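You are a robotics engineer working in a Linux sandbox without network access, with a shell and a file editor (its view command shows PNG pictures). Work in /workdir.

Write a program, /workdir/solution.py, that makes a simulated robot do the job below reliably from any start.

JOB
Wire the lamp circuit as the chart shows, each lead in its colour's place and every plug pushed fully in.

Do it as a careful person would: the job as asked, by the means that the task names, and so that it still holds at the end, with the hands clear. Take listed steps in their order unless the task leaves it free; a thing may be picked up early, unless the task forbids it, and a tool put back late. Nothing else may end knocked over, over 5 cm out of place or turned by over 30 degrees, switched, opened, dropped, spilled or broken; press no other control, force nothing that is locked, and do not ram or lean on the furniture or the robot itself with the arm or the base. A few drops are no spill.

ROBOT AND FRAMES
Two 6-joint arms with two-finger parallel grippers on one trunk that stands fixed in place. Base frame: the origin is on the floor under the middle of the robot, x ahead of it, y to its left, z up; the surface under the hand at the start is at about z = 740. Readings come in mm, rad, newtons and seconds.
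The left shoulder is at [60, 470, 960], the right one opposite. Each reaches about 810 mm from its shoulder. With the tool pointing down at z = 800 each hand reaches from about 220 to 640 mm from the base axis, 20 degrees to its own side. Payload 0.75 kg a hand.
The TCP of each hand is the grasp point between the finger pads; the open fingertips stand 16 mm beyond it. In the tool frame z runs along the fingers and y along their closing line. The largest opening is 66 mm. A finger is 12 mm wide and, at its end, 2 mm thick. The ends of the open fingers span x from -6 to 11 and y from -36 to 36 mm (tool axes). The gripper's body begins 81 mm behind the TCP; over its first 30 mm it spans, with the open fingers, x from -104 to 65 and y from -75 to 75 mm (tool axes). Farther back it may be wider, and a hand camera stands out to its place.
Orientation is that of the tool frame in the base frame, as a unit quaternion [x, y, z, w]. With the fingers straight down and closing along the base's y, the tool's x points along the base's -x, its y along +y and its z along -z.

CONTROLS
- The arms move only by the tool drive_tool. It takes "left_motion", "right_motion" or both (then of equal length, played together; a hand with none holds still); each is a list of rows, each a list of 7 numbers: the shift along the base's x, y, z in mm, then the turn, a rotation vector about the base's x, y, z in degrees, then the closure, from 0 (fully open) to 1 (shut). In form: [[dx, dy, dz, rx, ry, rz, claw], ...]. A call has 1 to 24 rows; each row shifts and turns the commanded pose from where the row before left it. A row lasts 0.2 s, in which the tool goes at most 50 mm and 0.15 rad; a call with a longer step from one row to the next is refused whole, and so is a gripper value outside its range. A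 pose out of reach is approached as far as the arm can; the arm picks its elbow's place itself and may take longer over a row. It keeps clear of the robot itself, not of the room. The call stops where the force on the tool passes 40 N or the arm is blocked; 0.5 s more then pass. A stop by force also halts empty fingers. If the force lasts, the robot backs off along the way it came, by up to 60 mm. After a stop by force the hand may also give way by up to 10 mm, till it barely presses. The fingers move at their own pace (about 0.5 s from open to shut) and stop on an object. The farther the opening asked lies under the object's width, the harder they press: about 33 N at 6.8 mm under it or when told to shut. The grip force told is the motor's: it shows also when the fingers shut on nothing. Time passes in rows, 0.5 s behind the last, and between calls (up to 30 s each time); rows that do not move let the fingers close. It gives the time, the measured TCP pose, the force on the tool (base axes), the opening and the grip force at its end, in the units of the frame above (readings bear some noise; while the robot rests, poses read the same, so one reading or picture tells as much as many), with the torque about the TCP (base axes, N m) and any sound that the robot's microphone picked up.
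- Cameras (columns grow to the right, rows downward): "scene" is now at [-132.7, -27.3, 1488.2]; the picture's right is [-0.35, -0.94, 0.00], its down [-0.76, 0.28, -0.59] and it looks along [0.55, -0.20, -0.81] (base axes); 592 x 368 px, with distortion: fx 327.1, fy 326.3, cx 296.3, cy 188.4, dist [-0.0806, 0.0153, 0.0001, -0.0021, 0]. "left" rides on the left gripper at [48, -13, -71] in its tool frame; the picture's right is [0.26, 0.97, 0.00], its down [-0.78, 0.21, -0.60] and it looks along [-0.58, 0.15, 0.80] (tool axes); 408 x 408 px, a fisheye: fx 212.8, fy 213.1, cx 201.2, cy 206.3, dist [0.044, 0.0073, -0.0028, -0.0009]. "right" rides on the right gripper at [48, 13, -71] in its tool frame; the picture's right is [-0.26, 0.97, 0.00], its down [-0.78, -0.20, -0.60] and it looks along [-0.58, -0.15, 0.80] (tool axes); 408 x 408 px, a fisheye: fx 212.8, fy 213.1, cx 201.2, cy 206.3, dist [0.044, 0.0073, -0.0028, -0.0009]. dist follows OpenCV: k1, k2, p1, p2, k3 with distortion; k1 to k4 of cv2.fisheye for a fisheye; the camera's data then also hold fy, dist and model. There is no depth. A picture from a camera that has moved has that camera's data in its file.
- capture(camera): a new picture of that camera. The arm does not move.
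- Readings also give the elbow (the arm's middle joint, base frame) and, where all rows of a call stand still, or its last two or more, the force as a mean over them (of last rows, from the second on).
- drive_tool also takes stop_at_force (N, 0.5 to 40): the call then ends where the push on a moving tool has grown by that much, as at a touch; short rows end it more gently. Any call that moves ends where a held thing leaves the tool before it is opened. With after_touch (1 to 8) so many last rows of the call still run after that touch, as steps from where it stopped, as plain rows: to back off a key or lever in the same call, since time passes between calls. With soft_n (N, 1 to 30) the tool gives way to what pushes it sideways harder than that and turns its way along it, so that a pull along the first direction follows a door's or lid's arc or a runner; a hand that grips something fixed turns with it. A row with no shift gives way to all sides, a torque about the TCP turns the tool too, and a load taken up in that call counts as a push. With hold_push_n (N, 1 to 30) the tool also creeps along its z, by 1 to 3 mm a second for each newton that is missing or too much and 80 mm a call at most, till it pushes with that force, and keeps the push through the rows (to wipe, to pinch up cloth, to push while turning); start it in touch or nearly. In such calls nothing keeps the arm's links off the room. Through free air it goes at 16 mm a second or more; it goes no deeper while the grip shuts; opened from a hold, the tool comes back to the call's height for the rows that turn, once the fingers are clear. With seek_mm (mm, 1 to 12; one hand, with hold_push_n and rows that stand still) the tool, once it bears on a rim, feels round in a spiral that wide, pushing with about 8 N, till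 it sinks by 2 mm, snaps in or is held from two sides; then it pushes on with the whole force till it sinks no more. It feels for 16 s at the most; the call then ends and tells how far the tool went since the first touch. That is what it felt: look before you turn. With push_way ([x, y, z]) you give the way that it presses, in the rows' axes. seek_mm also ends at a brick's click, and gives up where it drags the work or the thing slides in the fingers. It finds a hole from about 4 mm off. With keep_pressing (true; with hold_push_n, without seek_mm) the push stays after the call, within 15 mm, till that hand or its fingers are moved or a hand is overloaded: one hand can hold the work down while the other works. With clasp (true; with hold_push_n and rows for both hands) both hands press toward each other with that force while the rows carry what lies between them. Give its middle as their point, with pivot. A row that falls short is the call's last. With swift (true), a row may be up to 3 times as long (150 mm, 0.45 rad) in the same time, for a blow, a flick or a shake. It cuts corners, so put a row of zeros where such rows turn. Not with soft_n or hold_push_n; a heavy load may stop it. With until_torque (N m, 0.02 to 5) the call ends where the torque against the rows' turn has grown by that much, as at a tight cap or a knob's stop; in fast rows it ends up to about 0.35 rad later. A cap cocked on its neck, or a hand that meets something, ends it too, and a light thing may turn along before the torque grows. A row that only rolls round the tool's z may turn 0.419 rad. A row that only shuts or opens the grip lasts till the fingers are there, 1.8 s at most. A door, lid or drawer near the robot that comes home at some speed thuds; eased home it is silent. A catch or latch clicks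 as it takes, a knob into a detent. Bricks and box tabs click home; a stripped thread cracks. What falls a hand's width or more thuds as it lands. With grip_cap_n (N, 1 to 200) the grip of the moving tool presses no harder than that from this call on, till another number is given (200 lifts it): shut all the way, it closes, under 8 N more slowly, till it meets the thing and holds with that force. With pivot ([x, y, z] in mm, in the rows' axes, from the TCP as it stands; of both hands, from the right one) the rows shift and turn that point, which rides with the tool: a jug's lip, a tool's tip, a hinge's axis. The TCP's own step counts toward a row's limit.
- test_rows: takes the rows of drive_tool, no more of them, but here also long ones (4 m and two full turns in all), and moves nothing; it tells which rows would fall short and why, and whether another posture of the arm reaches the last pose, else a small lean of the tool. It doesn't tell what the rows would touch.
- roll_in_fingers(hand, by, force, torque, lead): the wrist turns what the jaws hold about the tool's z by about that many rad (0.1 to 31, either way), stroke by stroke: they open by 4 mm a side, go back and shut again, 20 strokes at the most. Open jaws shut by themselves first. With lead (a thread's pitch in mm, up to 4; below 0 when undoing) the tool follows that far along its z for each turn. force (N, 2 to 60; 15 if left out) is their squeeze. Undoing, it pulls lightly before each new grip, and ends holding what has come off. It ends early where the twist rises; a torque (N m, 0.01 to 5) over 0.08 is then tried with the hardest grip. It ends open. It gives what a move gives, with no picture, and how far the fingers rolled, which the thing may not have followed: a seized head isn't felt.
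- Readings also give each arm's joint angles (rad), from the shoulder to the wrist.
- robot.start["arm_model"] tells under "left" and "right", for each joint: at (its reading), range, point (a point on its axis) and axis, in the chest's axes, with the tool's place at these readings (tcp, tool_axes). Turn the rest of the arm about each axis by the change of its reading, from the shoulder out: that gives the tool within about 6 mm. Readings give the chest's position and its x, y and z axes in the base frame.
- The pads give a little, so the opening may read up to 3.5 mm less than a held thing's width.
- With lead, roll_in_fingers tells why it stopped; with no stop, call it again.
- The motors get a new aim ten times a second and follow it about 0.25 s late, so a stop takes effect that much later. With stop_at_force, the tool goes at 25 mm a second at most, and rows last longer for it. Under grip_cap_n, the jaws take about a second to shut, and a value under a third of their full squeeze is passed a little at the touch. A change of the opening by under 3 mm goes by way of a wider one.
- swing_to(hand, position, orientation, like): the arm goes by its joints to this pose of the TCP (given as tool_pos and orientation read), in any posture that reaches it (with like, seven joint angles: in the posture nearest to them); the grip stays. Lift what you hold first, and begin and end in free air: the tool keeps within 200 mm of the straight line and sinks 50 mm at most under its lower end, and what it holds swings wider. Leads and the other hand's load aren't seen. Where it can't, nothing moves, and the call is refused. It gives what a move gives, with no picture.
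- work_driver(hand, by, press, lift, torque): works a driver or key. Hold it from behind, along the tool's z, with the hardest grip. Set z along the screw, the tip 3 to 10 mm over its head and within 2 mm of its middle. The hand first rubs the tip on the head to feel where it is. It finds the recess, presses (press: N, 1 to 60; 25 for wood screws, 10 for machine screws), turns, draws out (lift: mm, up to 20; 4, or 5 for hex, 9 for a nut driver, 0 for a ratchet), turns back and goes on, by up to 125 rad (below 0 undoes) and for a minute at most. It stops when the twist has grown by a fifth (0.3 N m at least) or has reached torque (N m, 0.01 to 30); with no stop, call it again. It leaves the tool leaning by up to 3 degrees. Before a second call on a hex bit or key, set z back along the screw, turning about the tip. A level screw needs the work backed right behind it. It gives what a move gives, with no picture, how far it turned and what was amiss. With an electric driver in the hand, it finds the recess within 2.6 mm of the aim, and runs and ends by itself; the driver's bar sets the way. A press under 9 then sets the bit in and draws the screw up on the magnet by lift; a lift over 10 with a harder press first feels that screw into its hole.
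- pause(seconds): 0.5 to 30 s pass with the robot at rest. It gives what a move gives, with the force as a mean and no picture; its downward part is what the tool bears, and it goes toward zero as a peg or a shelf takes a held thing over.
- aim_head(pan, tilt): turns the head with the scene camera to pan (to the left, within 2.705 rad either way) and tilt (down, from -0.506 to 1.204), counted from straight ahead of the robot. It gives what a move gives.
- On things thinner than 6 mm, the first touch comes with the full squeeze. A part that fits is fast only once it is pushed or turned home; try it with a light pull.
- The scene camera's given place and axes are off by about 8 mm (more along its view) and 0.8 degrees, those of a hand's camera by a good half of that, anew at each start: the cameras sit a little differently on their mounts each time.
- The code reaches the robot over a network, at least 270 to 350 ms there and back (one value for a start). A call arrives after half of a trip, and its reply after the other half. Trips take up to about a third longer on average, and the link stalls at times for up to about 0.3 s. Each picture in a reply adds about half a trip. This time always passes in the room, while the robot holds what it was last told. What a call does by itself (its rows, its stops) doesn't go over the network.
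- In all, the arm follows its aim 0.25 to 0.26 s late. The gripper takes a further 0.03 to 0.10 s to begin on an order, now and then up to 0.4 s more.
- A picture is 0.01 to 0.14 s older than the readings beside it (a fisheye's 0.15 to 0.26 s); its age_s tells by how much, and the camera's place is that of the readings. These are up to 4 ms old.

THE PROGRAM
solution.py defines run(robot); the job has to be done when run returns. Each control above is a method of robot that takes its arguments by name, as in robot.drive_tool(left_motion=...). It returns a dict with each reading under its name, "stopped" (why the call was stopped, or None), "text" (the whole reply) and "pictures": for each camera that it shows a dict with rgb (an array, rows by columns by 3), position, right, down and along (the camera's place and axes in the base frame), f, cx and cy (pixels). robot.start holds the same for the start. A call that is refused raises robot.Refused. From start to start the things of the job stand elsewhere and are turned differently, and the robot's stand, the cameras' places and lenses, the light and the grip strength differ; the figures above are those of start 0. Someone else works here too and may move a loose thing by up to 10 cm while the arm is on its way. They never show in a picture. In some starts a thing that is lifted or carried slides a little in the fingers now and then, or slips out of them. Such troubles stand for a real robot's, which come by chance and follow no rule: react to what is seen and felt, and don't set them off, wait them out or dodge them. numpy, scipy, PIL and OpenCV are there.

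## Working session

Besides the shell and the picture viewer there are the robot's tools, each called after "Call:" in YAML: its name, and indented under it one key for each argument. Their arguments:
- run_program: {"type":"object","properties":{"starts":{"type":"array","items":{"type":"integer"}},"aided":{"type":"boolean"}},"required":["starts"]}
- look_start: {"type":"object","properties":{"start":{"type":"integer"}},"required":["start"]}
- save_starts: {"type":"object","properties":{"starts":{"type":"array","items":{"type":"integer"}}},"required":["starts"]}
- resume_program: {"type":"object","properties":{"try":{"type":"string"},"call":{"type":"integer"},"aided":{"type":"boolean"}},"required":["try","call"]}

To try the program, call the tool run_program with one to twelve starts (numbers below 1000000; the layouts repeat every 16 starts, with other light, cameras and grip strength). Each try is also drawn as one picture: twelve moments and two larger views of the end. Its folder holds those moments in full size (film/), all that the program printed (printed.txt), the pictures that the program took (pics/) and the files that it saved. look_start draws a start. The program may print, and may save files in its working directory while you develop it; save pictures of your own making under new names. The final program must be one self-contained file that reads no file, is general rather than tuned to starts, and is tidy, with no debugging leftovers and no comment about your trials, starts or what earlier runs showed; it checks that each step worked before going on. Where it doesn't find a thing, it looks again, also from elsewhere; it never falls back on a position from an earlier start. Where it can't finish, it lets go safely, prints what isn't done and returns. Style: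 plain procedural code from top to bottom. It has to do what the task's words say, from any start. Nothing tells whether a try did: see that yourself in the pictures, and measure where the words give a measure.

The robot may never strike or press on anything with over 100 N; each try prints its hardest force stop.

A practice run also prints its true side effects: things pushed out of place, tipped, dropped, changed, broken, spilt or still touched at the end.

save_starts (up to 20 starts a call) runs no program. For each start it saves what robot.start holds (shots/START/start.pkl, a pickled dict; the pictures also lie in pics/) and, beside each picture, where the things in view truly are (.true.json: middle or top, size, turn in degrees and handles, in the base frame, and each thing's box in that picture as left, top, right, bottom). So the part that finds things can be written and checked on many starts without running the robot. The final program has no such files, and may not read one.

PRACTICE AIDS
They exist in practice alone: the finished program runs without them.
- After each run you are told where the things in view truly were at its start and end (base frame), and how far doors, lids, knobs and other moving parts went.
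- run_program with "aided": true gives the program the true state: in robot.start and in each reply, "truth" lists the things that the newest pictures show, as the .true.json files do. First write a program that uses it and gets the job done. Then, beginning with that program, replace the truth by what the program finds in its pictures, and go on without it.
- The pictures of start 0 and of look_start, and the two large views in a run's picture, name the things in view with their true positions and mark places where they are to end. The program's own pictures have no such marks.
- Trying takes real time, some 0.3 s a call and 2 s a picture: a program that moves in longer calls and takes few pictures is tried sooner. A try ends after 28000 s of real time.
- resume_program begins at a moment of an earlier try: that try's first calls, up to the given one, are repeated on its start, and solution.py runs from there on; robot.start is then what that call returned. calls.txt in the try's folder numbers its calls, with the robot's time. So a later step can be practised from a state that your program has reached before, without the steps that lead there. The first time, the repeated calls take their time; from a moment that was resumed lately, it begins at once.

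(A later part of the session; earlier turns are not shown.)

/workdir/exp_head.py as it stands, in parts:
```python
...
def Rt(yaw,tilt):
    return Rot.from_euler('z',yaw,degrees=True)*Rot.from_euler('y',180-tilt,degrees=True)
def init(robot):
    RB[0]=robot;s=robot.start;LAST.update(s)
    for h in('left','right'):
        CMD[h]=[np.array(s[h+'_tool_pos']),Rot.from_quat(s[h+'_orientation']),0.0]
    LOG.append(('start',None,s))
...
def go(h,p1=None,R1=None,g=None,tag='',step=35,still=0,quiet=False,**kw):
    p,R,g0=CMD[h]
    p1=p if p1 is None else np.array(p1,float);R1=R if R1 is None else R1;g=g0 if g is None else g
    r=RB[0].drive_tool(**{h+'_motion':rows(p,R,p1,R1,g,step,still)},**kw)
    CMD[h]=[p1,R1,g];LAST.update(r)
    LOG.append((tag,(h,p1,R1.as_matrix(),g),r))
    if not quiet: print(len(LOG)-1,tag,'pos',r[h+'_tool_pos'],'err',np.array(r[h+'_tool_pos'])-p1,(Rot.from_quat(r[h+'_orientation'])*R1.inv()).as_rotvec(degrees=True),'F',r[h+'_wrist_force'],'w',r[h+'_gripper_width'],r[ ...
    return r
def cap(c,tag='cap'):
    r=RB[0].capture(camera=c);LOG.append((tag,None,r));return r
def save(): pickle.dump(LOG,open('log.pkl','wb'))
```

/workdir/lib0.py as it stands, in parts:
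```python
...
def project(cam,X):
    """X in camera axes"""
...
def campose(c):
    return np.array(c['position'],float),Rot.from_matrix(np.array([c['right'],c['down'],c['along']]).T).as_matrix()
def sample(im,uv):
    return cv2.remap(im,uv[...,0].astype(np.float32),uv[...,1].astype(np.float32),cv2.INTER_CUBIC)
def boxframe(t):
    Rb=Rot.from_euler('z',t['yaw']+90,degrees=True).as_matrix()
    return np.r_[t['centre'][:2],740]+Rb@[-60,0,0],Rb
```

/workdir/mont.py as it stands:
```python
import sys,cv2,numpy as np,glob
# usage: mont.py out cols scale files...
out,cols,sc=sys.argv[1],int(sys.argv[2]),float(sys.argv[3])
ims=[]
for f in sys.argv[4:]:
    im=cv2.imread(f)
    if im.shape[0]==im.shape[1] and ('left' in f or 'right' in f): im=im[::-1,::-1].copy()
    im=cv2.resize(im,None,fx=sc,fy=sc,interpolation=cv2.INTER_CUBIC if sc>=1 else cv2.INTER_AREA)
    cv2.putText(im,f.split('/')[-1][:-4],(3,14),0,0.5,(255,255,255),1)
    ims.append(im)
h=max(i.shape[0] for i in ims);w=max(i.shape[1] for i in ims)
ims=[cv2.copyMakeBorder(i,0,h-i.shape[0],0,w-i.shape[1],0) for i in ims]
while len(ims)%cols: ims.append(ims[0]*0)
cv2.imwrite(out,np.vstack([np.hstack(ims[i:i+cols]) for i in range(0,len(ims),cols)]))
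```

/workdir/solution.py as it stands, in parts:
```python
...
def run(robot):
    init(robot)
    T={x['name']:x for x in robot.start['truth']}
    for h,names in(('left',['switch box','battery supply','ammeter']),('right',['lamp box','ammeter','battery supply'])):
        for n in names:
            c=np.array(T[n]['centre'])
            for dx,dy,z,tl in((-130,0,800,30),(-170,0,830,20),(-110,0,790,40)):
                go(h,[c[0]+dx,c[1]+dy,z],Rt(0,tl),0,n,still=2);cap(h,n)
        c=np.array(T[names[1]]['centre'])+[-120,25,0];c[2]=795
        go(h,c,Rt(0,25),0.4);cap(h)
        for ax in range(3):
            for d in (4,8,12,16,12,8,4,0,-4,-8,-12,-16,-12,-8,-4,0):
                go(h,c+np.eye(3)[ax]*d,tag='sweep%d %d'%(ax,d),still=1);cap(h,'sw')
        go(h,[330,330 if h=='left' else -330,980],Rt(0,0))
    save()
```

View /workdir/tmp/a.png

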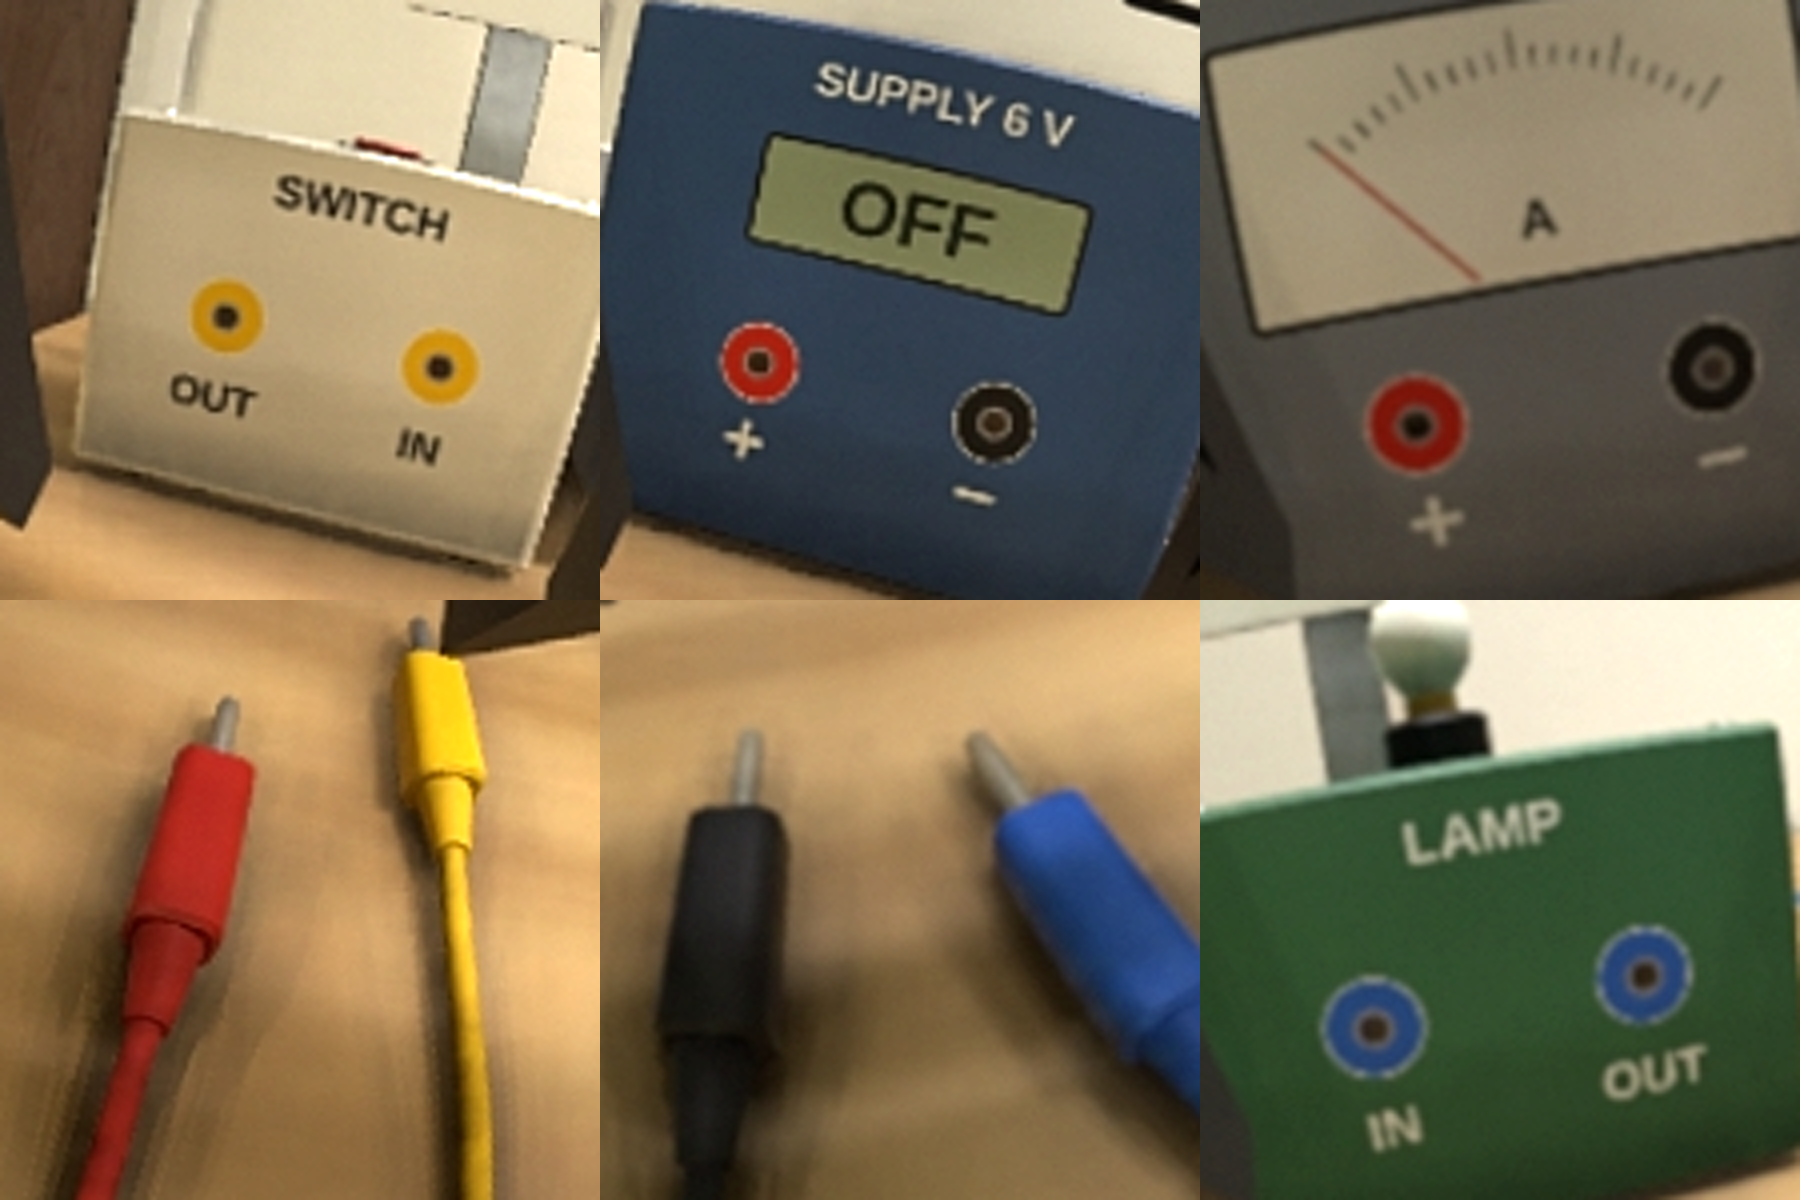

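```bash
cd /workdir; cat > fit0.py <<'EOF'
from lib0 import *
from scipy.optimize import least_squares
from scipy.ndimage import gaussian_filter1d
RED,BLK,YEL,BLU=(125,25,15),(22,19,15),(150,110,12),(30,55,105)
BOX={'switch box':dict(w=104,h=80,gap=22.5,face=(130,118,90),rings=(YEL,YEL),win=None),
 'battery supply':dict(w=130,h=110,gap=25,face=(30,42,58),rings=(RED,BLK),win=(32,64.5,86)),
 'ammeter':dict(w=130,h=125,gap=25,face=(62,57,52),rings=(RED,BLK),win=(46,61.5,104)),
 'lamp box':dict(w=104,h=80,gap=22.5,face=(34,58,32),rings=(BLU,BLU),win=None)}
SZ=42
def ring_tpl(face,col,s):
    n=int(10.5*s);g=(np.arange((2*n+1)*4)-((2*n+1)*4-1)/2)/4/s
    r=np.hypot(*np.meshgrid(g,g))[...,None]
    t=np.where(r<2.2,(30,22,15),np.where(r<3.0,(85,75,60),np.where(r<7.7,col,np.where(r<8.2,(125,115,95),face)))).astype(np.float32)
    return cv2.GaussianBlur(cv2.resize(t,(2*n+1,2*n+1),interpolation=cv2.INTER_AREA),(0,0),0.6*s)
def flat(c,p,R,y0,z0,hw,hh,s):
    y,z=np.meshgrid(y0+hw-np.arange(int(2*hw*s)+1)/s,z0+hh-np.arange(int(2*hh*s)+1)/s)
    X=np.stack([0*y,y,z],-1)
    return sample(c['rgb'],project(c,(X-p)@R)).astype(np.float32),X
def ncc(im,t):
    n=t.shape[0]//2
    return cv2.copyMakeBorder(cv2.matchTemplate(im,t,cv2.TM_CCOEFF_NORMED),n,n,n,n,cv2.BORDER_CONSTANT,value=-1)
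def coarse(c,p,R,b):
    im,X=flat(c,p,R,0,SZ,85,55,1)
    best=(-9,)
    for s in(0.78,0.85,0.92,1,1.08,1.17):
        m=[ncc(im,ring_tpl(b['face'],k,s)) for k in b['rings']]
        for dx in range(int(2*b['gap']*s*0.95),int(2*b['gap']*s*1.05)+2):
            for dy in range(-7,8):
                t=m[0]+np.roll(m[1],(-dy,-dx),(0,1))
                i=np.unravel_index(t.argmax(),t.shape)
                if t[i]>best[0] and i[1]+dx<t.shape[1] and 0<=i[0]+dy<t.shape[0]:best=(t[i],X[i],X[i[0]+dy,i[1]+dx])
    return best[0]/2,[project(c,(x-p)@R) for x in best[1:]]
def fine(c,p,R,b,k,rng=3):
    im,X=flat(c,p,R,b['gap']*(1-2*k),SZ,11+rng,11+rng,3)
    m=ncc(im,ring_tpl(b['face'],b['rings'][k],3));i,j=np.unravel_index(m.argmax(),m.shape)
    d=lambda a,b_,c_:0.5*(a-c_)/(a-2*b_+c_)
    x=X[i,j]-np.array([0,d(*m[i,j-1:j+2]),d(*m[i-1:i+2,j])])/3
    return m[i,j],project(c,(x-p)@R)
def lines(b):
    w,h=b['w']/2,b['h'];L=[('l',(w,12),(w,h-8),0),('r',(-w,12),(-w,h-8),0),('t',(w-8,h),(8-w,h),0)]
    if b['win']:
        a,z0,z1=b['win']
        L+=[('wl',(a,z0+3),(a,z1-3),-1),('wr',(-a,z0+3),(-a,z1-3),1),('wt',(a-3,z1),(3-a,z1),1),('wb',(a-3,z0),(3-a,z0),-1)]
    return L
def edges(c,p,R,b,rng):
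    out=[];im=np.log(c['rgb'].astype(np.float32)+20)
    for name,a,e,pol in lines(b):
        a=np.r_[0,a];e=np.r_[0,e];n=int(np.linalg.norm(e-a)/4)+1
        X=np.linspace(a,e,n);t=(e-a)/np.linalg.norm(e-a);nr=np.cross([1,0,0],t)
        s=np.arange(-rng-1,rng+1.01,0.25)
        pr=np.mean([sample(im,project(c,(X[:,None]+s[None,:,None]*nr+t*k-p)@R)) for k in(-1.5,-.5,.5,1.5)],0)
        g=gaussian_filter1d(pr,2.5,axis=1,order=1)*4
        g=np.linalg.norm(g,axis=2) if pol==0 else np.maximum(pol*g.sum(2)/1.7,0)
        for x,gg in zip(X,g):
            j=gg[4:-4].argmax()+4
            if gg[j]>0.06 and gg[j]>=gg[j-1] and gg[j]>=gg[j+1]:
                o=s[j]+0.125*(gg[j-1]-gg[j+1])/(gg[j-1]-2*gg[j]+gg[j+1])
                u=project(c,(x+o*nr-p)@R);tt=project(c,(x+o*nr+t-p)@R)-u;tt/=np.linalg.norm(tt)
                out.append((name,x,u,np.array([-tt[1],tt[0]]),nr))
    return out
def solve(c,p0,R0,p,R,pts,ed):
    def pose(v):return p0+v[:3],Rot.from_rotvec(v[3:]/200).as_matrix()@R0
    if ed: X=np.array([e[1] for e in ed]);U=np.array([e[2] for e in ed]);N=np.array([e[3] for e in ed])
    def f(v):
        p,R=pose(v);r=[v[:3]/20,v[3:]/12]
        for x,u in pts:r.append((project(c,(x-p)@R)-u)/0.15)
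        if ed:
            e=((project(c,(X-p)@R)-U)*N).sum(1)/0.5
            r.append(np.sign(e)*np.sqrt(np.log1p(e*e)))
        return np.concatenate(r)
    return pose(least_squares(f,np.r_[p-p0,Rot.from_matrix(R@R0.T).as_rotvec()*200]).x)
def fit(c,t):
    b=BOX[t['name']];o,Rb=boxframe(t);p,R=campose(c);p0,R0=p,R=Rb.T@(p-o),Rb.T@R
    sc,u=coarse(c,p,R,b);S=[np.array([0,b['gap']*k,SZ]) for k in(1,-1)]
    p,R=solve(c,p0,R0,p,R,list(zip(S,u)),[])
    for rng in(5,3,2):
        f=[fine(c,p,R,b,k) for k in(0,1)]
        ed=edges(c,p,R,b,rng);pts=[(s,x[1]) for s,x in zip(S,f)]
        p,R=solve(c,p0,R0,p,R,pts,ed)
    return o+Rb@p,Rb@R,[x[0] for x in f],pts,ed,(p,R)
if __name__=='__main__':
    np.set_printoptions(precision=1,suppress=True,linewidth=200)
    L=pickle.load(open('runs/004_start5/log.pkl','rb'))
    T={x['name']:x for x in L[0][2]['truth']};ims=[];D=[]
    for i,(tag,_,r) in enumerate(L):
        if tag in T and r.get('pictures'):
            c=list(r['pictures'].values())[0];p,R=campose(c)
            p1,R1,sc,pts,ed,(pb,Rb)=fit(c,T[tag])
            res={}
            for n,x,u,N,nr in ed:
                a=project(c,(x-pb)@Rb);g=(project(c,(x+nr-pb)@Rb)-a)@N
                res.setdefault(n,[]).append((u-a)@N/g)
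            print(i,tag[:6],np.round(sc,2).tolist(),p1-p,Rot.from_matrix(R1@R.T).as_rotvec(degrees=True),{k:round(float(np.median(v)),2) for k,v in res.items()})
            D.append((i,tag,c,pts,ed,pb,Rb,sc))
    pickle.dump(D,open('tmp/D.pkl','wb'))
EOF
python3 fit0.py
```

```text
2 switch [0.949999988079071, 0.949999988079071] [-21.3 -14.   18.3] [-4.   5.7  1.2] {'l': -0.57, 'r': 0.29, 't': 0.11}
4 switch [0.9399999976158142, 0.949999988079071] [-11.6 -10.5  18.1] [-4.1  1.2  1.1] {'l': -0.39, 'r': 0.35, 't': 0.08}
6 switch [0.9599999785423279, 0.9599999785423279] [-32.2  -6.5   2.2] [-2.3  4.3  0.8] {'l': -1.11, 'r': 0.05, 't': 0.94}
8 batter [0.9399999976158142, 0.8899999856948853] [-25.2  -8.2   7.1] [-4.9  0.9 -0.7] {'l': -0.03, 'r': 0.33, 't': 0.15, 'wl': -1.39, 'wr': 0.9, 'wt': -0.69, 'wb': -1.98}
10 batter [0.949999988079071, 0.9100000262260437] [-19.6  -8.8  11.5] [-4.7 -0.   0.3] {'l': -0.11, 'r': 0.27, 't': 0.1, 'wl': -1.6, 'wr': 1.13, 'wt': -0.92, 'wb': -2.08}
12 batter [0.949999988079071, 0.8799999952316284] [-30.2  -7.2   7.1] [-4.2  3.7 -1. ] {'l': -0.09, 'r': 0.44, 't': 0.12, 'wl': -1.52, 'wr': 0.91, 'wt': -0.84, 'wb': -2.06}
14 ammete [0.8799999952316284, 0.9599999785423279] [-24.9  -4.6   6.2] [-4.6  0.  -2.2] {'l': -0.08, 'r': -0.34, 't': -0.03, 'wl': -1.17, 'wr': 1.57, 'wt': 0.01, 'wb': -0.08}
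16 ammete [0.8799999952316284, 0.9599999785423279] [-25.   -4.6   6.1] [-4.6  0.  -2.2] {'l': -0.1, 'r': -0.35, 't': -0.02, 'wl': -1.18, 'wr': 1.56, 'wt': 0.02, 'wb': -0.08}
18 ammete [0.8799999952316284, 0.9399999976158142] [-31.8  -5.6   1.6] [-3.6  2.7 -2.3] {'l': -0.16, 'r': 0.5, 't': 0.08, 'wl': -1.51, 'wr': 1.62, 'wt': -0.02, 'wb': -0.15}
119 lamp b [0.8999999761581421, 0.9100000262260437] [ 9.   7.7 11.3] [-1.1  5.9  0.9] {'l': -0.35, 'r': -0.3, 't': 0.09}
121 lamp b [0.9100000262260437, 0.8799999952316284] [8.5 8.  8.8] [-0.7  4.1  1. ] {'l': -0.17, 'r': -0.44, 't': 0.06}
123 lamp b [0.9200000166893005, 0.9200000166893005] [ 1.2  5.  -2.2] [-1.1  0.3  1.5] {'l': -0.2, 'r': -0.06, 't': 0.3}
125 ammete [0.8999999761581421, 0.9800000190734863] [ 2.8  2.9 -3.8] [-0.7 -0.3  2.3] {'l': 0.47, 'r': 0.47, 't': 0.02, 'wl': -1.78, 'wr': 1.65, 'wt': -0.12, 'wb': 0.02}
127 ammete [0.8799999952316284, 0.9599999785423279] [6.1 3.7 2.6] [-0.5  2.1  2.1] {'l': -0.26, 'r': 0.4, 't': 0.26, 'wl': -1.45, 'wr': 1.13, 'wt': -0.23, 'wb': -0.29}
129 ammete [0.9100000262260437, 0.9700000286102295] [3.7 5.7 0.4] [-0.9  0.8  1.3] {'l': 0.29, 'r': -0.14, 't': 0.04, 'wl': -1.56, 'wr': 1.95, 'wt': -0.2, 'wb': -0.06}
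131 batter [0.1899999976158142, 0.4000000059604645] [-20.  -21.3 -15.6] [20.9  0.2  2.9] {'l': -1.02, 'r': 1.32, 't': -2.5, 'wr': 0.51, 'wt': -4.35}
133 batter [0.15000000596046448, 0.6700000166893005] [ -4.8 -14.3 -35.8] [ -0.4 -12.4   7.1] {'l': -0.12, 'r': 2.53, 't': 0.52, 'wl': -0.39, 'wr': 0.16, 'wb': 0.65}
135 batter [0.28999999165534973, 0.20000000298023224] [-9.5 48.9  7.5] [-1.3 -3.5 -4.5] {'l': -0.0, 'r': 0.14, 't': 1.08, 'wl': 0.45, 'wr': 0.82, 'wb': 0.74}
```

```bash
cd /workdir; python3 - <<'EOF'
s=open('exp_head.py').read()
s=s.replace("    CMD[h]=[p1,R1,g];LAST.update(r)\n","    CMD[h]=[p1,R1,g];LAST.update(r)\n    if r['stopped'] and 'now the measured' in r['stopped']: CMD[h]=[np.array(r[h+'_tool_pos']),Rot.from_quat(r[h+'_orientation']),g]\n")
s+='''
def thing(r,name,near):
    c=[t for t in r['truth'] if t['name']==name]
    return min(c,key=lambda t:np.linalg.norm(np.array(t['centre'])[:2]-np.array(near)[:2])) if c else None
def show(r,name,h,extra=()):
    t=thing(r,name,LAST[h+'_tool_pos'])
    print('     truth',t and (t['centre'],t['yaw'],t['tilt'],t['foot_top_z']),[(x['centre'],x['yaw']) for x in r['truth'] if x['name'] in extra],LAST.get('sound'),LAST.get('sounds'))
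    return t
'''
open('exp_head.py','w').write(s)
EOF
cat exp_head.py > solution.py; cat >> solution.py <<'EOF'
def run(robot):
    init(robot);h='right';N='blue banana plug'
    R=Rt(11-2,30);c=np.array([424,-168,746.])-[3,4,0]
    zt=R.apply([0,0,1])
    P=c-zt*9+[-3,0,0]
    go(h,P+[0,0,100],R,0.55,'over');go(h,P+[0,0,30],tag='hover',still=1);show(cap(h),N,h)
    r=go(h,P+[0,0,-20],tag='down',step=5,stop_at_force=6);print(r['text']);show(cap(h),N,h)
    r=go(h,g=1,tag='shut');show(cap(h),N,h)
    r=go(h,CMD[h][0]+[0,0,50],tag='lift',still=1);t=show(cap(h),N,h,['lamp box'])
    goal=np.array([477-29.5-10,-135+22.5-1-0.7,782])
    for i in range(3):
        d=goal-t['centre'];dy=-89-t['yaw']
        go(h,CMD[h][0]+d+[-20,0,0],Rot.from_euler('z',dy,degrees=True)*CMD[h][1],quiet=True)
        go(h,CMD[h][0]+[20,0,0],tag='pre',step=10,still=1);t=show(cap(h),N,h,['lamp box'])
    for i in range(10):
        r=go(h,CMD[h][0]+[4,0,0],tag='push',still=1)
        show(cap(h) if i%2 else r,N,h,['lamp box'])
    print(r['text'])
    go(h,g=0.65,tag='open');show(cap(h),N,h,['lamp box'])
    go(h,CMD[h][0]+[-30,0,40],tag='away');show(cap(h),N,h,['lamp box'])
    save()
EOF
```

```text
(no output)
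```

Call:
run_program:
  starts: [5]
  aided: true

```text
start 5: the program ran to its end; ended at 38 s after 37 calls; force stops 0; side effects: none; picture: runs/005_start5/film.png
truly, at the start (base frame, mm): red test lead middle [318.0, 212.0, 743.0]; red banana plug middle [396.0, 291.0, 746.0], turned -90.0 degrees; red banana plug middle [395.0, 131.0, 746.0], turned -90.0 degrees; yellow test lead middle [314.0, 215.0, 742.0]; yellow banana plug middle [417.0, 349.0, 746.0], turned -86.0 degrees; yellow banana plug middle [433.0, 95.0, 746.0], turned -86.0 degrees; blue test lead middle [333.0, -104.0, 743.0]; blue banana plug middle [393.0, -11.0, 746.0], turned -79.0 degrees; blue banana plug middle [424.0, -168.0, 746.0], turned -79.0 degrees; black test lead middle [274.0, -81.0, 742.0]; black banana plug middle [402.0, 28.0, 746.0], turned -98.0 degrees; black banana plug middle [365.0, -223.0, 746.0], turned -98.0 degrees; ammeter middle [550.0, 0.0, 802.0], turned -90.0 degrees; lamp box middle [537.0, -135.0, 800.0], turned -89.0 degrees; battery supply middle [550.0, 155.0, 795.0], turned -90.0 degrees; switch box middle [539.0, 297.0, 780.0], turned -89.0 degrees
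truly, at the end (base frame, mm): red test lead middle [318.0, 212.0, 743.0]; red banana plug middle [396.0, 291.0, 746.0], turned -90.0 degrees; red banana plug middle [395.0, 131.0, 746.0], turned -90.0 degrees; yellow test lead middle [314.0, 215.0, 742.0]; yellow banana plug middle [417.0, 349.0, 746.0], turned -86.0 degrees; yellow banana plug middle [433.0, 95.0, 746.0], turned -86.0 degrees; blue test lead middle [348.0, -59.0, 743.0]; blue banana plug middle [397.0, 2.0, 746.0], turned -101.0 degrees; blue banana plug middle [452.0, -96.0, 746.0], turned -67.0 degrees; black test lead middle [274.0, -81.0, 742.0]; black banana plug middle [402.0, 28.0, 746.0], turned -98.0 degrees; black banana plug middle [365.0, -223.0, 746.0], turned -98.0 degrees; lamp box middle [545.0, -133.0, 800.0], turned -96.0 degrees; ammeter middle [550.0, 0.0, 802.0], turned -90.0 degrees; battery supply middle [550.0, 155.0, 795.0], turned -90.0 degrees; switch box middle [539.0, 297.0, 780.0], turned -89.0 degrees
 -0.4  20.8] [-0.1  0.9  1.1] F [-11.9, -8.1, 3.3] w 10.9 25.0 
     truth ([447.0, -111.0, 778.0], -89.0, 90, [772.0, 784.0]) [([537.0, -135.0, 800.0], -89.0)] None None
26 push pos [430.4, -111.1, 788.5] err [-18.7   1.2  19.7] [-0.1  1.   1.2] F [-13.3, -9.7, 4.3] w 10.9 24.9 
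     truth ([448.0, -109.0, 777.0], -88.0, 90, [771.0, 783.0]) [([537.0, -135.0, 800.0], -89.0)] None None
28 push pos [432.3, -108.1, 787.8] err [-20.8   4.2  19. ] [-0.2  1.1  1.7] F [-13.6, -8.2, 1.7] w 10.9 25.3 
     truth ([450.0, -106.0, 776.0], -88.0, 90, [770.0, 782.0]) [([539.0, -134.0, 800.0], -91.0)] None None
29 push pos [434.5, -105.5, 787.1] err [-22.6   6.8  18.3] [-0.1  1.1  2.1] F [-14.8, -6.1, 2.8] w 10.9 25.5 
     truth ([452.0, -103.0, 776.0], -87.0, 90, [770.0, 782.0]) [([540.0, -134.0, 800.0], -92.0)] None None
31 push pos [436.4, -103.7, 787.4] err [-24.7   8.6  18.6] [-0.1  1.3  2.4] F [-14.2, -6.2, 2.3] w 10.9 25.7 
     truth ([454.0, -101.0, 776.0], -87.0, 90, [770.0, 782.0]) [([541.0, -133.0, 800.0], -94.0)] None None
32 push pos [441.5, -101.5, 788.3] err [-23.6  10.8  19.5] [0.1 1.  2.6] F [-11.7, -3.9, 2.8] w 10.9 24.8 
     truth ([459.0, -99.0, 777.0], -86.0, 90, [771.0, 783.0]) [([545.0, -133.0, 800.0], -96.0)] None None
time_s: 33.8
left_tool_pos: [346.2, 314.0, 1062.5]
left_orientation: [0.002, 1.0, 0.004, -0.009]
left_wrist_force: [-0.6, -0.6, 0.6]
left_moment: [0.02, -0.03, -0.01]
left_gripper_width: 66.1
left_finger_force: 0.0
left_joint angles: [0.497, -0.099, 0.0, 1.677, 0.003, 1.583, 0.494]
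left_elbow: [84.8, 453.7, 1264.0]
right_tool_pos: [441.5, -101.5, 788.3]
right_orientation: [-0.03, 0.968, 0.009, 0.25]
right_wrist_force: [-11.7, -3.9, 2.8]
right_moment: [-0.04, 0.07, 0.05]
right_gripper_width: 10.9
right_finger_force: 24.8
right_joint angles: [0.904, 0.67, 0.0, 1.609, -0.672, 0.618, 1.351]
right_elbow: [202.8, -286.6, 1157.2]
right joints allow a turn about the tool's z of: [1.571, -4.363]
chest position: [-0.2, 0.2, 960.1]
chest axes: [[1.0, 0.0, 0.0002], [0.0, 1.0, 0.0], [-0.0002, 0.0, 1.0]]
head pan, tilt: [0.374, 0.962]
34 open pos [460.8, -118.7, 790.2] err [-4.3 -6.4 21.4] [0.  0.5 0.2] F [-2.9, -4.9, 1.5] w 23.0 0.1 
     truth ([452.0, -96.0, 746.0], -67.0, 90, [740.0, 752.0]) [([545.0, -133.0, 800.0], -96.0)] None None
36 away pos [436.0, -116.1, 825.4] err [ 0.9 -3.8 16.6] [0.  0.5 0.2] F [4.2, 5.9, -3.7] w 23.0 0.1 
     truth ([452.0, -96.0, 746.0], -67.0, 90, [740.0, 752.0]) [([545.0, -133.0, 800.0], -96.0)] None None
```

```bash
cd /workdir; d=$(ls -d runs/*start5|tail -1); head -c 2600 $d/printed.txt | grep -v '^left\|^chest\|^head'; python3 mont.py tmp/a.png 4 1.1 $(ls $d/pics/*right.png | sed -n '2,5p;8,15p')
```

```text
1 over pos [408.3, -173.8, 854.7] err [-5.3 -1.1  0.9] [0.1 0.7 0.3] F [4.5, 4.2, -2.5] w 30.1 0.1 
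2 hover pos [410.3, -172.6, 793.3] err [-3.3  0.1  9.5] [ 1.1 -0.4  0.7] F [0.6, 1.5, 1.6] w 30.1 0.1 
     truth ([424.0, -168.0, 746.0], -79.0, 90, [740.0, 752.0]) [] None None
4 down pos [408.5, -175.0, 758.2] err [-5.1 -2.3 24.4] [0.5 0.  0.8] F [-2.2, -0.7, 3.1] w 30.1 0.0 stopped in row 9 (right hand): the force on the tool changed by as much as was asked; the commanded pose now lies on the row's line, as far along as the tool got
time_s: 6.4
right_tool_pos: [408.5, -175.0, 758.2]
right_orientation: [-0.081, 0.962, 0.026, 0.258]
right_wrist_force: [-2.2, -0.7, 3.1]
right_moment: [-0.1, -0.07, -0.01]
right_gripper_width: 30.1
right_finger_force: 0.0
right_joint angles: [0.836, 0.559, 0.0, 2.007, -1.145, 0.34, 1.721]
right_elbow: [203.9, -315.8, 1182.2]
right joints allow a turn about the tool's z of: [1.396, -4.712]
stopped in row 9 (right hand): the force on the tool changed by as much as was asked; the commanded pose now lies on the row's line, as far along as the tool got
     truth ([424.0, -168.0, 746.0], -79.0, 90, [740.0, 752.0]) [] None None
6 shut pos [408.7, -175.3, 758.2] err [-4.9 -2.6 24.4] [0.4 0.1 0.6] F [-1.9, -1.6, 0.8] w 11.0 24.7 
     truth ([425.0, -171.0, 747.0], -82.0, 91, [740.0, 753.0]) [] None None
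8 lift pos [407.5, -176.6, 800.4] err [-6.1 -3.9 16.6] [-0.1  0.8  0.6] F [0.8, 0.7, -3.9] w 11.0 25.0 
     truth ([424.0, -172.0, 789.0], -82.0, 90, [783.0, 795.0]) [([537.0, -135.0, 800.0], -89.0)] None None
11 pre pos [422.2, -118.8, 801.0] err [-4.9 -3.9 24.2] [0.4 0.1 0.5] F [-4.7, -5.3, 0.8] w 11.0 24.7 
     truth ([440.0, -117.0, 790.0], -89.0, 91, [783.0, 796.0]) [([537.0, -135.0, 800.0], -89.0)] None None
14 pre pos [419.8, -116.6, 793.0] err [-4.8 -4.5 24.2] [0.4 0.1 0.5] F [-4.8, -6.1, 2.2] w 11.0 24.7 
     truth ([437.0, -114.0, 782.0], -88.0, 91, [775.0, 788.0]) [([537.0, -135.0, 800.0], -89.0)] None None
17 pre pos [420.4, -115.5, 792.7] err [-4.7 -3.2 23.9] [0.3 0.2 0.5] F [-3.9, -5.3, 2.4] w 11.0 25.3 
     truth ([438.0, -114.0, 781.0], -89.0, 91, [775.0, 788.0]) [([537.0, -135.0, 800.0]
```

View /workdir/tmp/a.png

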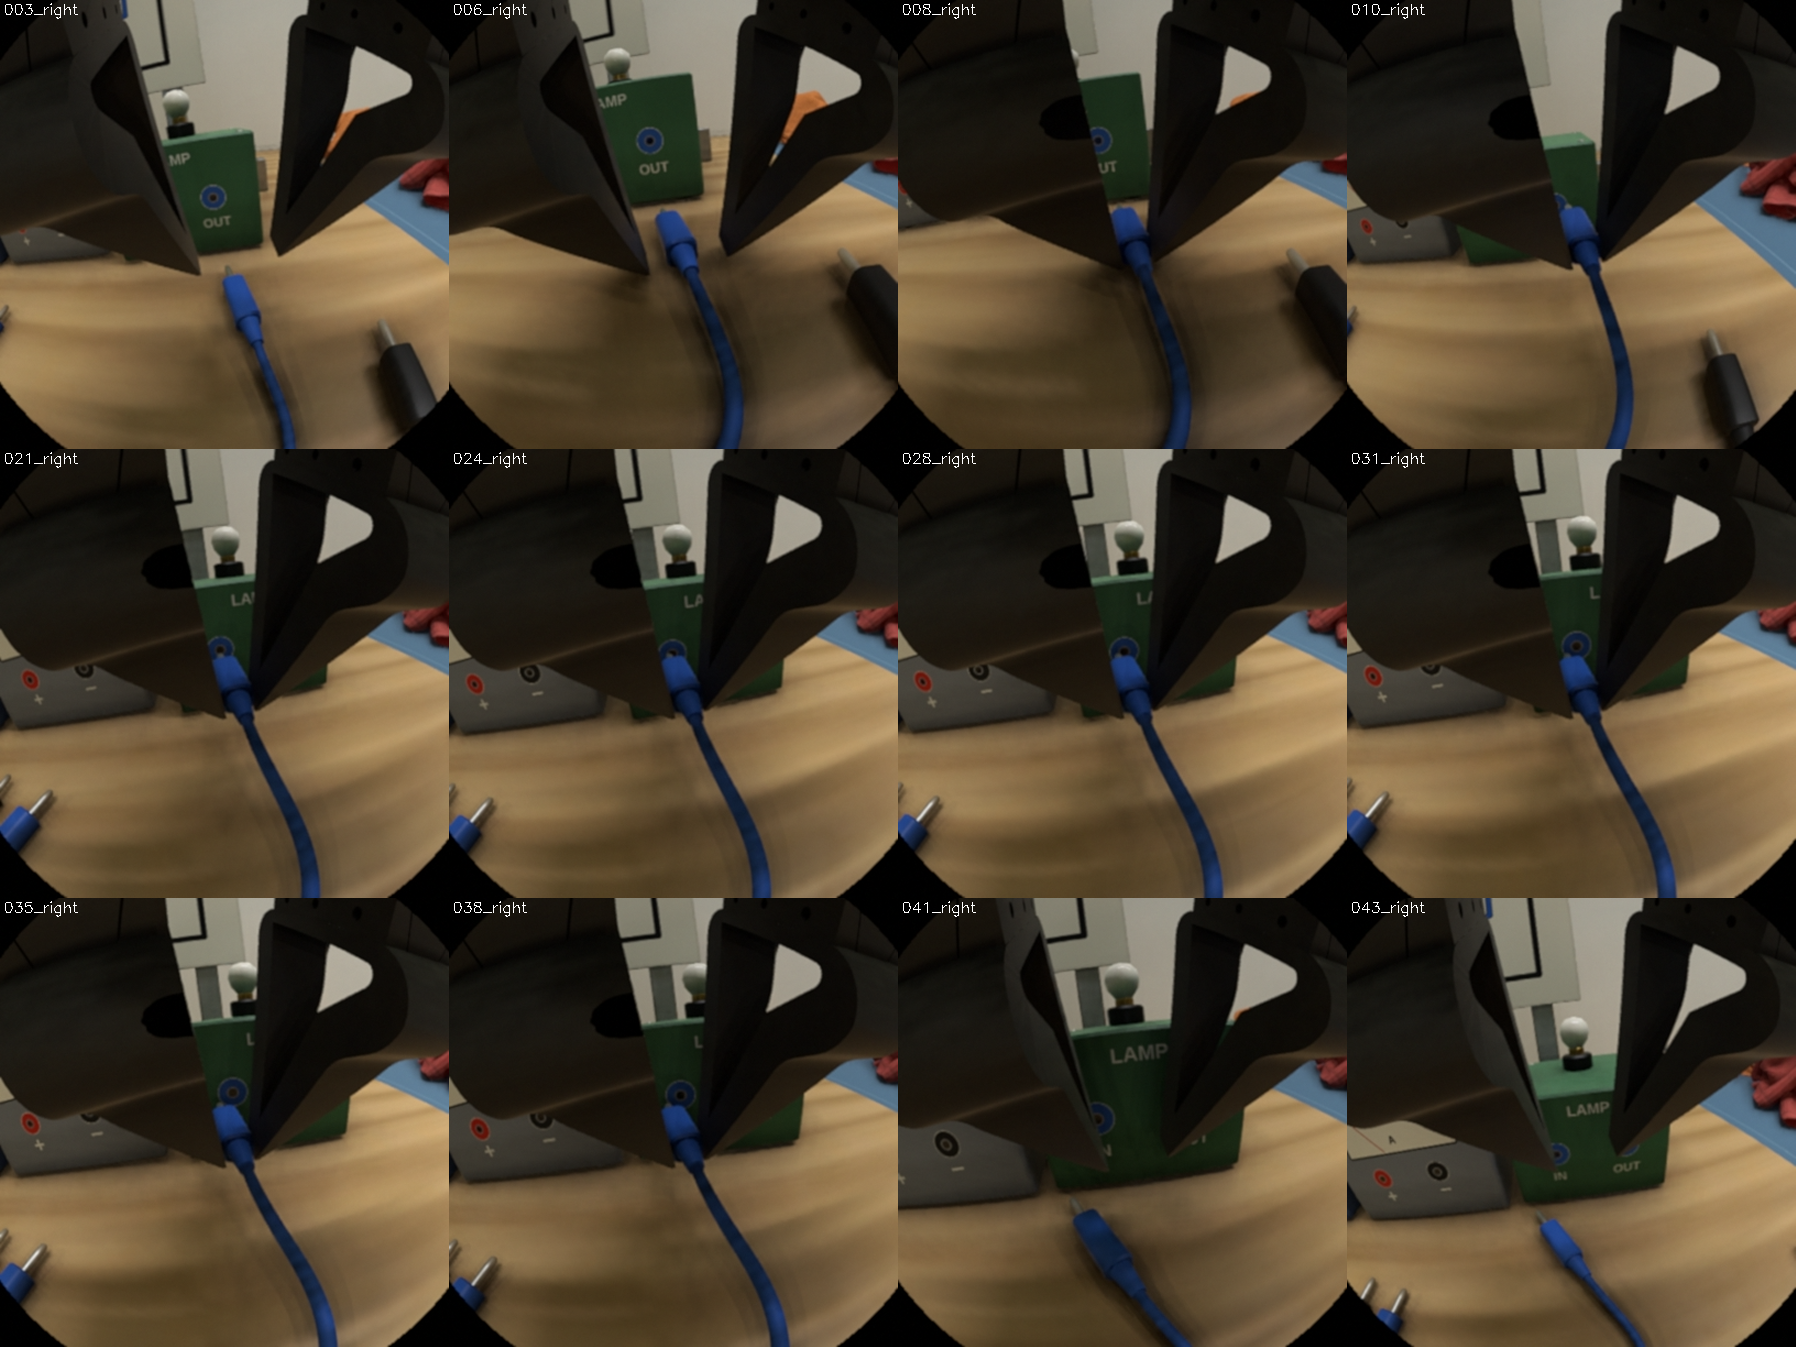

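```bash
cd /workdir; d=runs/005_start5; grep -A1 'pre \|push' $d/printed.txt | cut -c1-130 | sed -n 5,18p; python3 -c "
import cv2,numpy as np
ims=[]
for n in ('008','021','024','028','031'):
    im=cv2.imread('runs/005_start5/pics/%s_right.png'%n)[::-1,::-1]
    ims.append(cv2.resize(cv2.convertScaleAbs(im[155:255,170:240],alpha=2),None,fx=5,fy=5,interpolation=cv2.INTER_CUBIC))
cv2.imwrite('tmp/a.png',np.hstack(ims))"
```

```text
17 pre pos [420.4, -115.5, 792.7] err [-4.7 -3.2 23.9] [0.3 0.2 0.5] F [-3.9, -5.3, 2.4] w 11.0 25.3 
     truth ([438.0, -114.0, 781.0], -89.0, 91, [775.0, 788.0]) [([537.0, -135.0, 800.0], -89.0)] None None
19 push pos [424.0, -114.9, 792.4] err [-5.1 -2.6 23.6] [0.3 0.2 0.6] F [-4.7, -5.3, 1.5] w 11.0 25.4 
     truth ([442.0, -113.0, 781.0], -89.0, 91, [775.0, 788.0]) [([537.0, -135.0, 800.0], -89.0)] None None
20 push pos [427.7, -115.0, 792.8] err [-5.4 -2.7 24. ] [0.3 0.2 0.6] F [-5.4, -4.4, 1.4] w 11.0 24.8 
     truth ([445.0, -113.0, 781.0], -89.0, 91, [775.0, 788.0]) [([537.0, -135.0, 800.0], -89.0)] None None
22 push pos [429.8, -114.5, 793.1] err [-7.3 -2.2 24.3] [0.2 0.3 0.7] F [-6.3, -5.8, 1.5] w 10.9 24.9 
     truth ([447.0, -113.0, 782.0], -89.0, 91, [776.0, 788.0]) [([537.0, -135.0, 800.0], -89.0)] None None
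23 push pos [429.8, -113.6, 791.1] err [-11.3  -1.3  22.3] [0.1 0.6 0.9] F [-9.3, -7.3, 3.5] w 10.9 25.0 
     truth ([447.0, -112.0, 780.0], -89.0, 90, [773.0, 786.0]) [([537.0, -135.0, 800.0], -89.0)] None None
25 push pos [429.7, -112.7, 789.6] err [-15.4  -0.4  20.8] [-0.1  0.9  1.1] F [-11.9, -8.1, 3.3] w 10.9 25.0 
     truth ([447.0, -111.0, 778.0], -89.0, 90, [772.0, 784.0]) [([537.0, -135.0, 800.0], -89.0)] None None
26 push pos [430.4, -111.1, 788.5] err [-18.7   1.2  19.7] [-0.1  1.   1.2] F [-13.3, -9.7, 4.3] w 10.9 24.9 
     truth ([448.0, -109.0, 777.0], -88.0, 90, [771.0, 783.0]) [([537.0, -135.0, 800.0], -89.0)] None None
```

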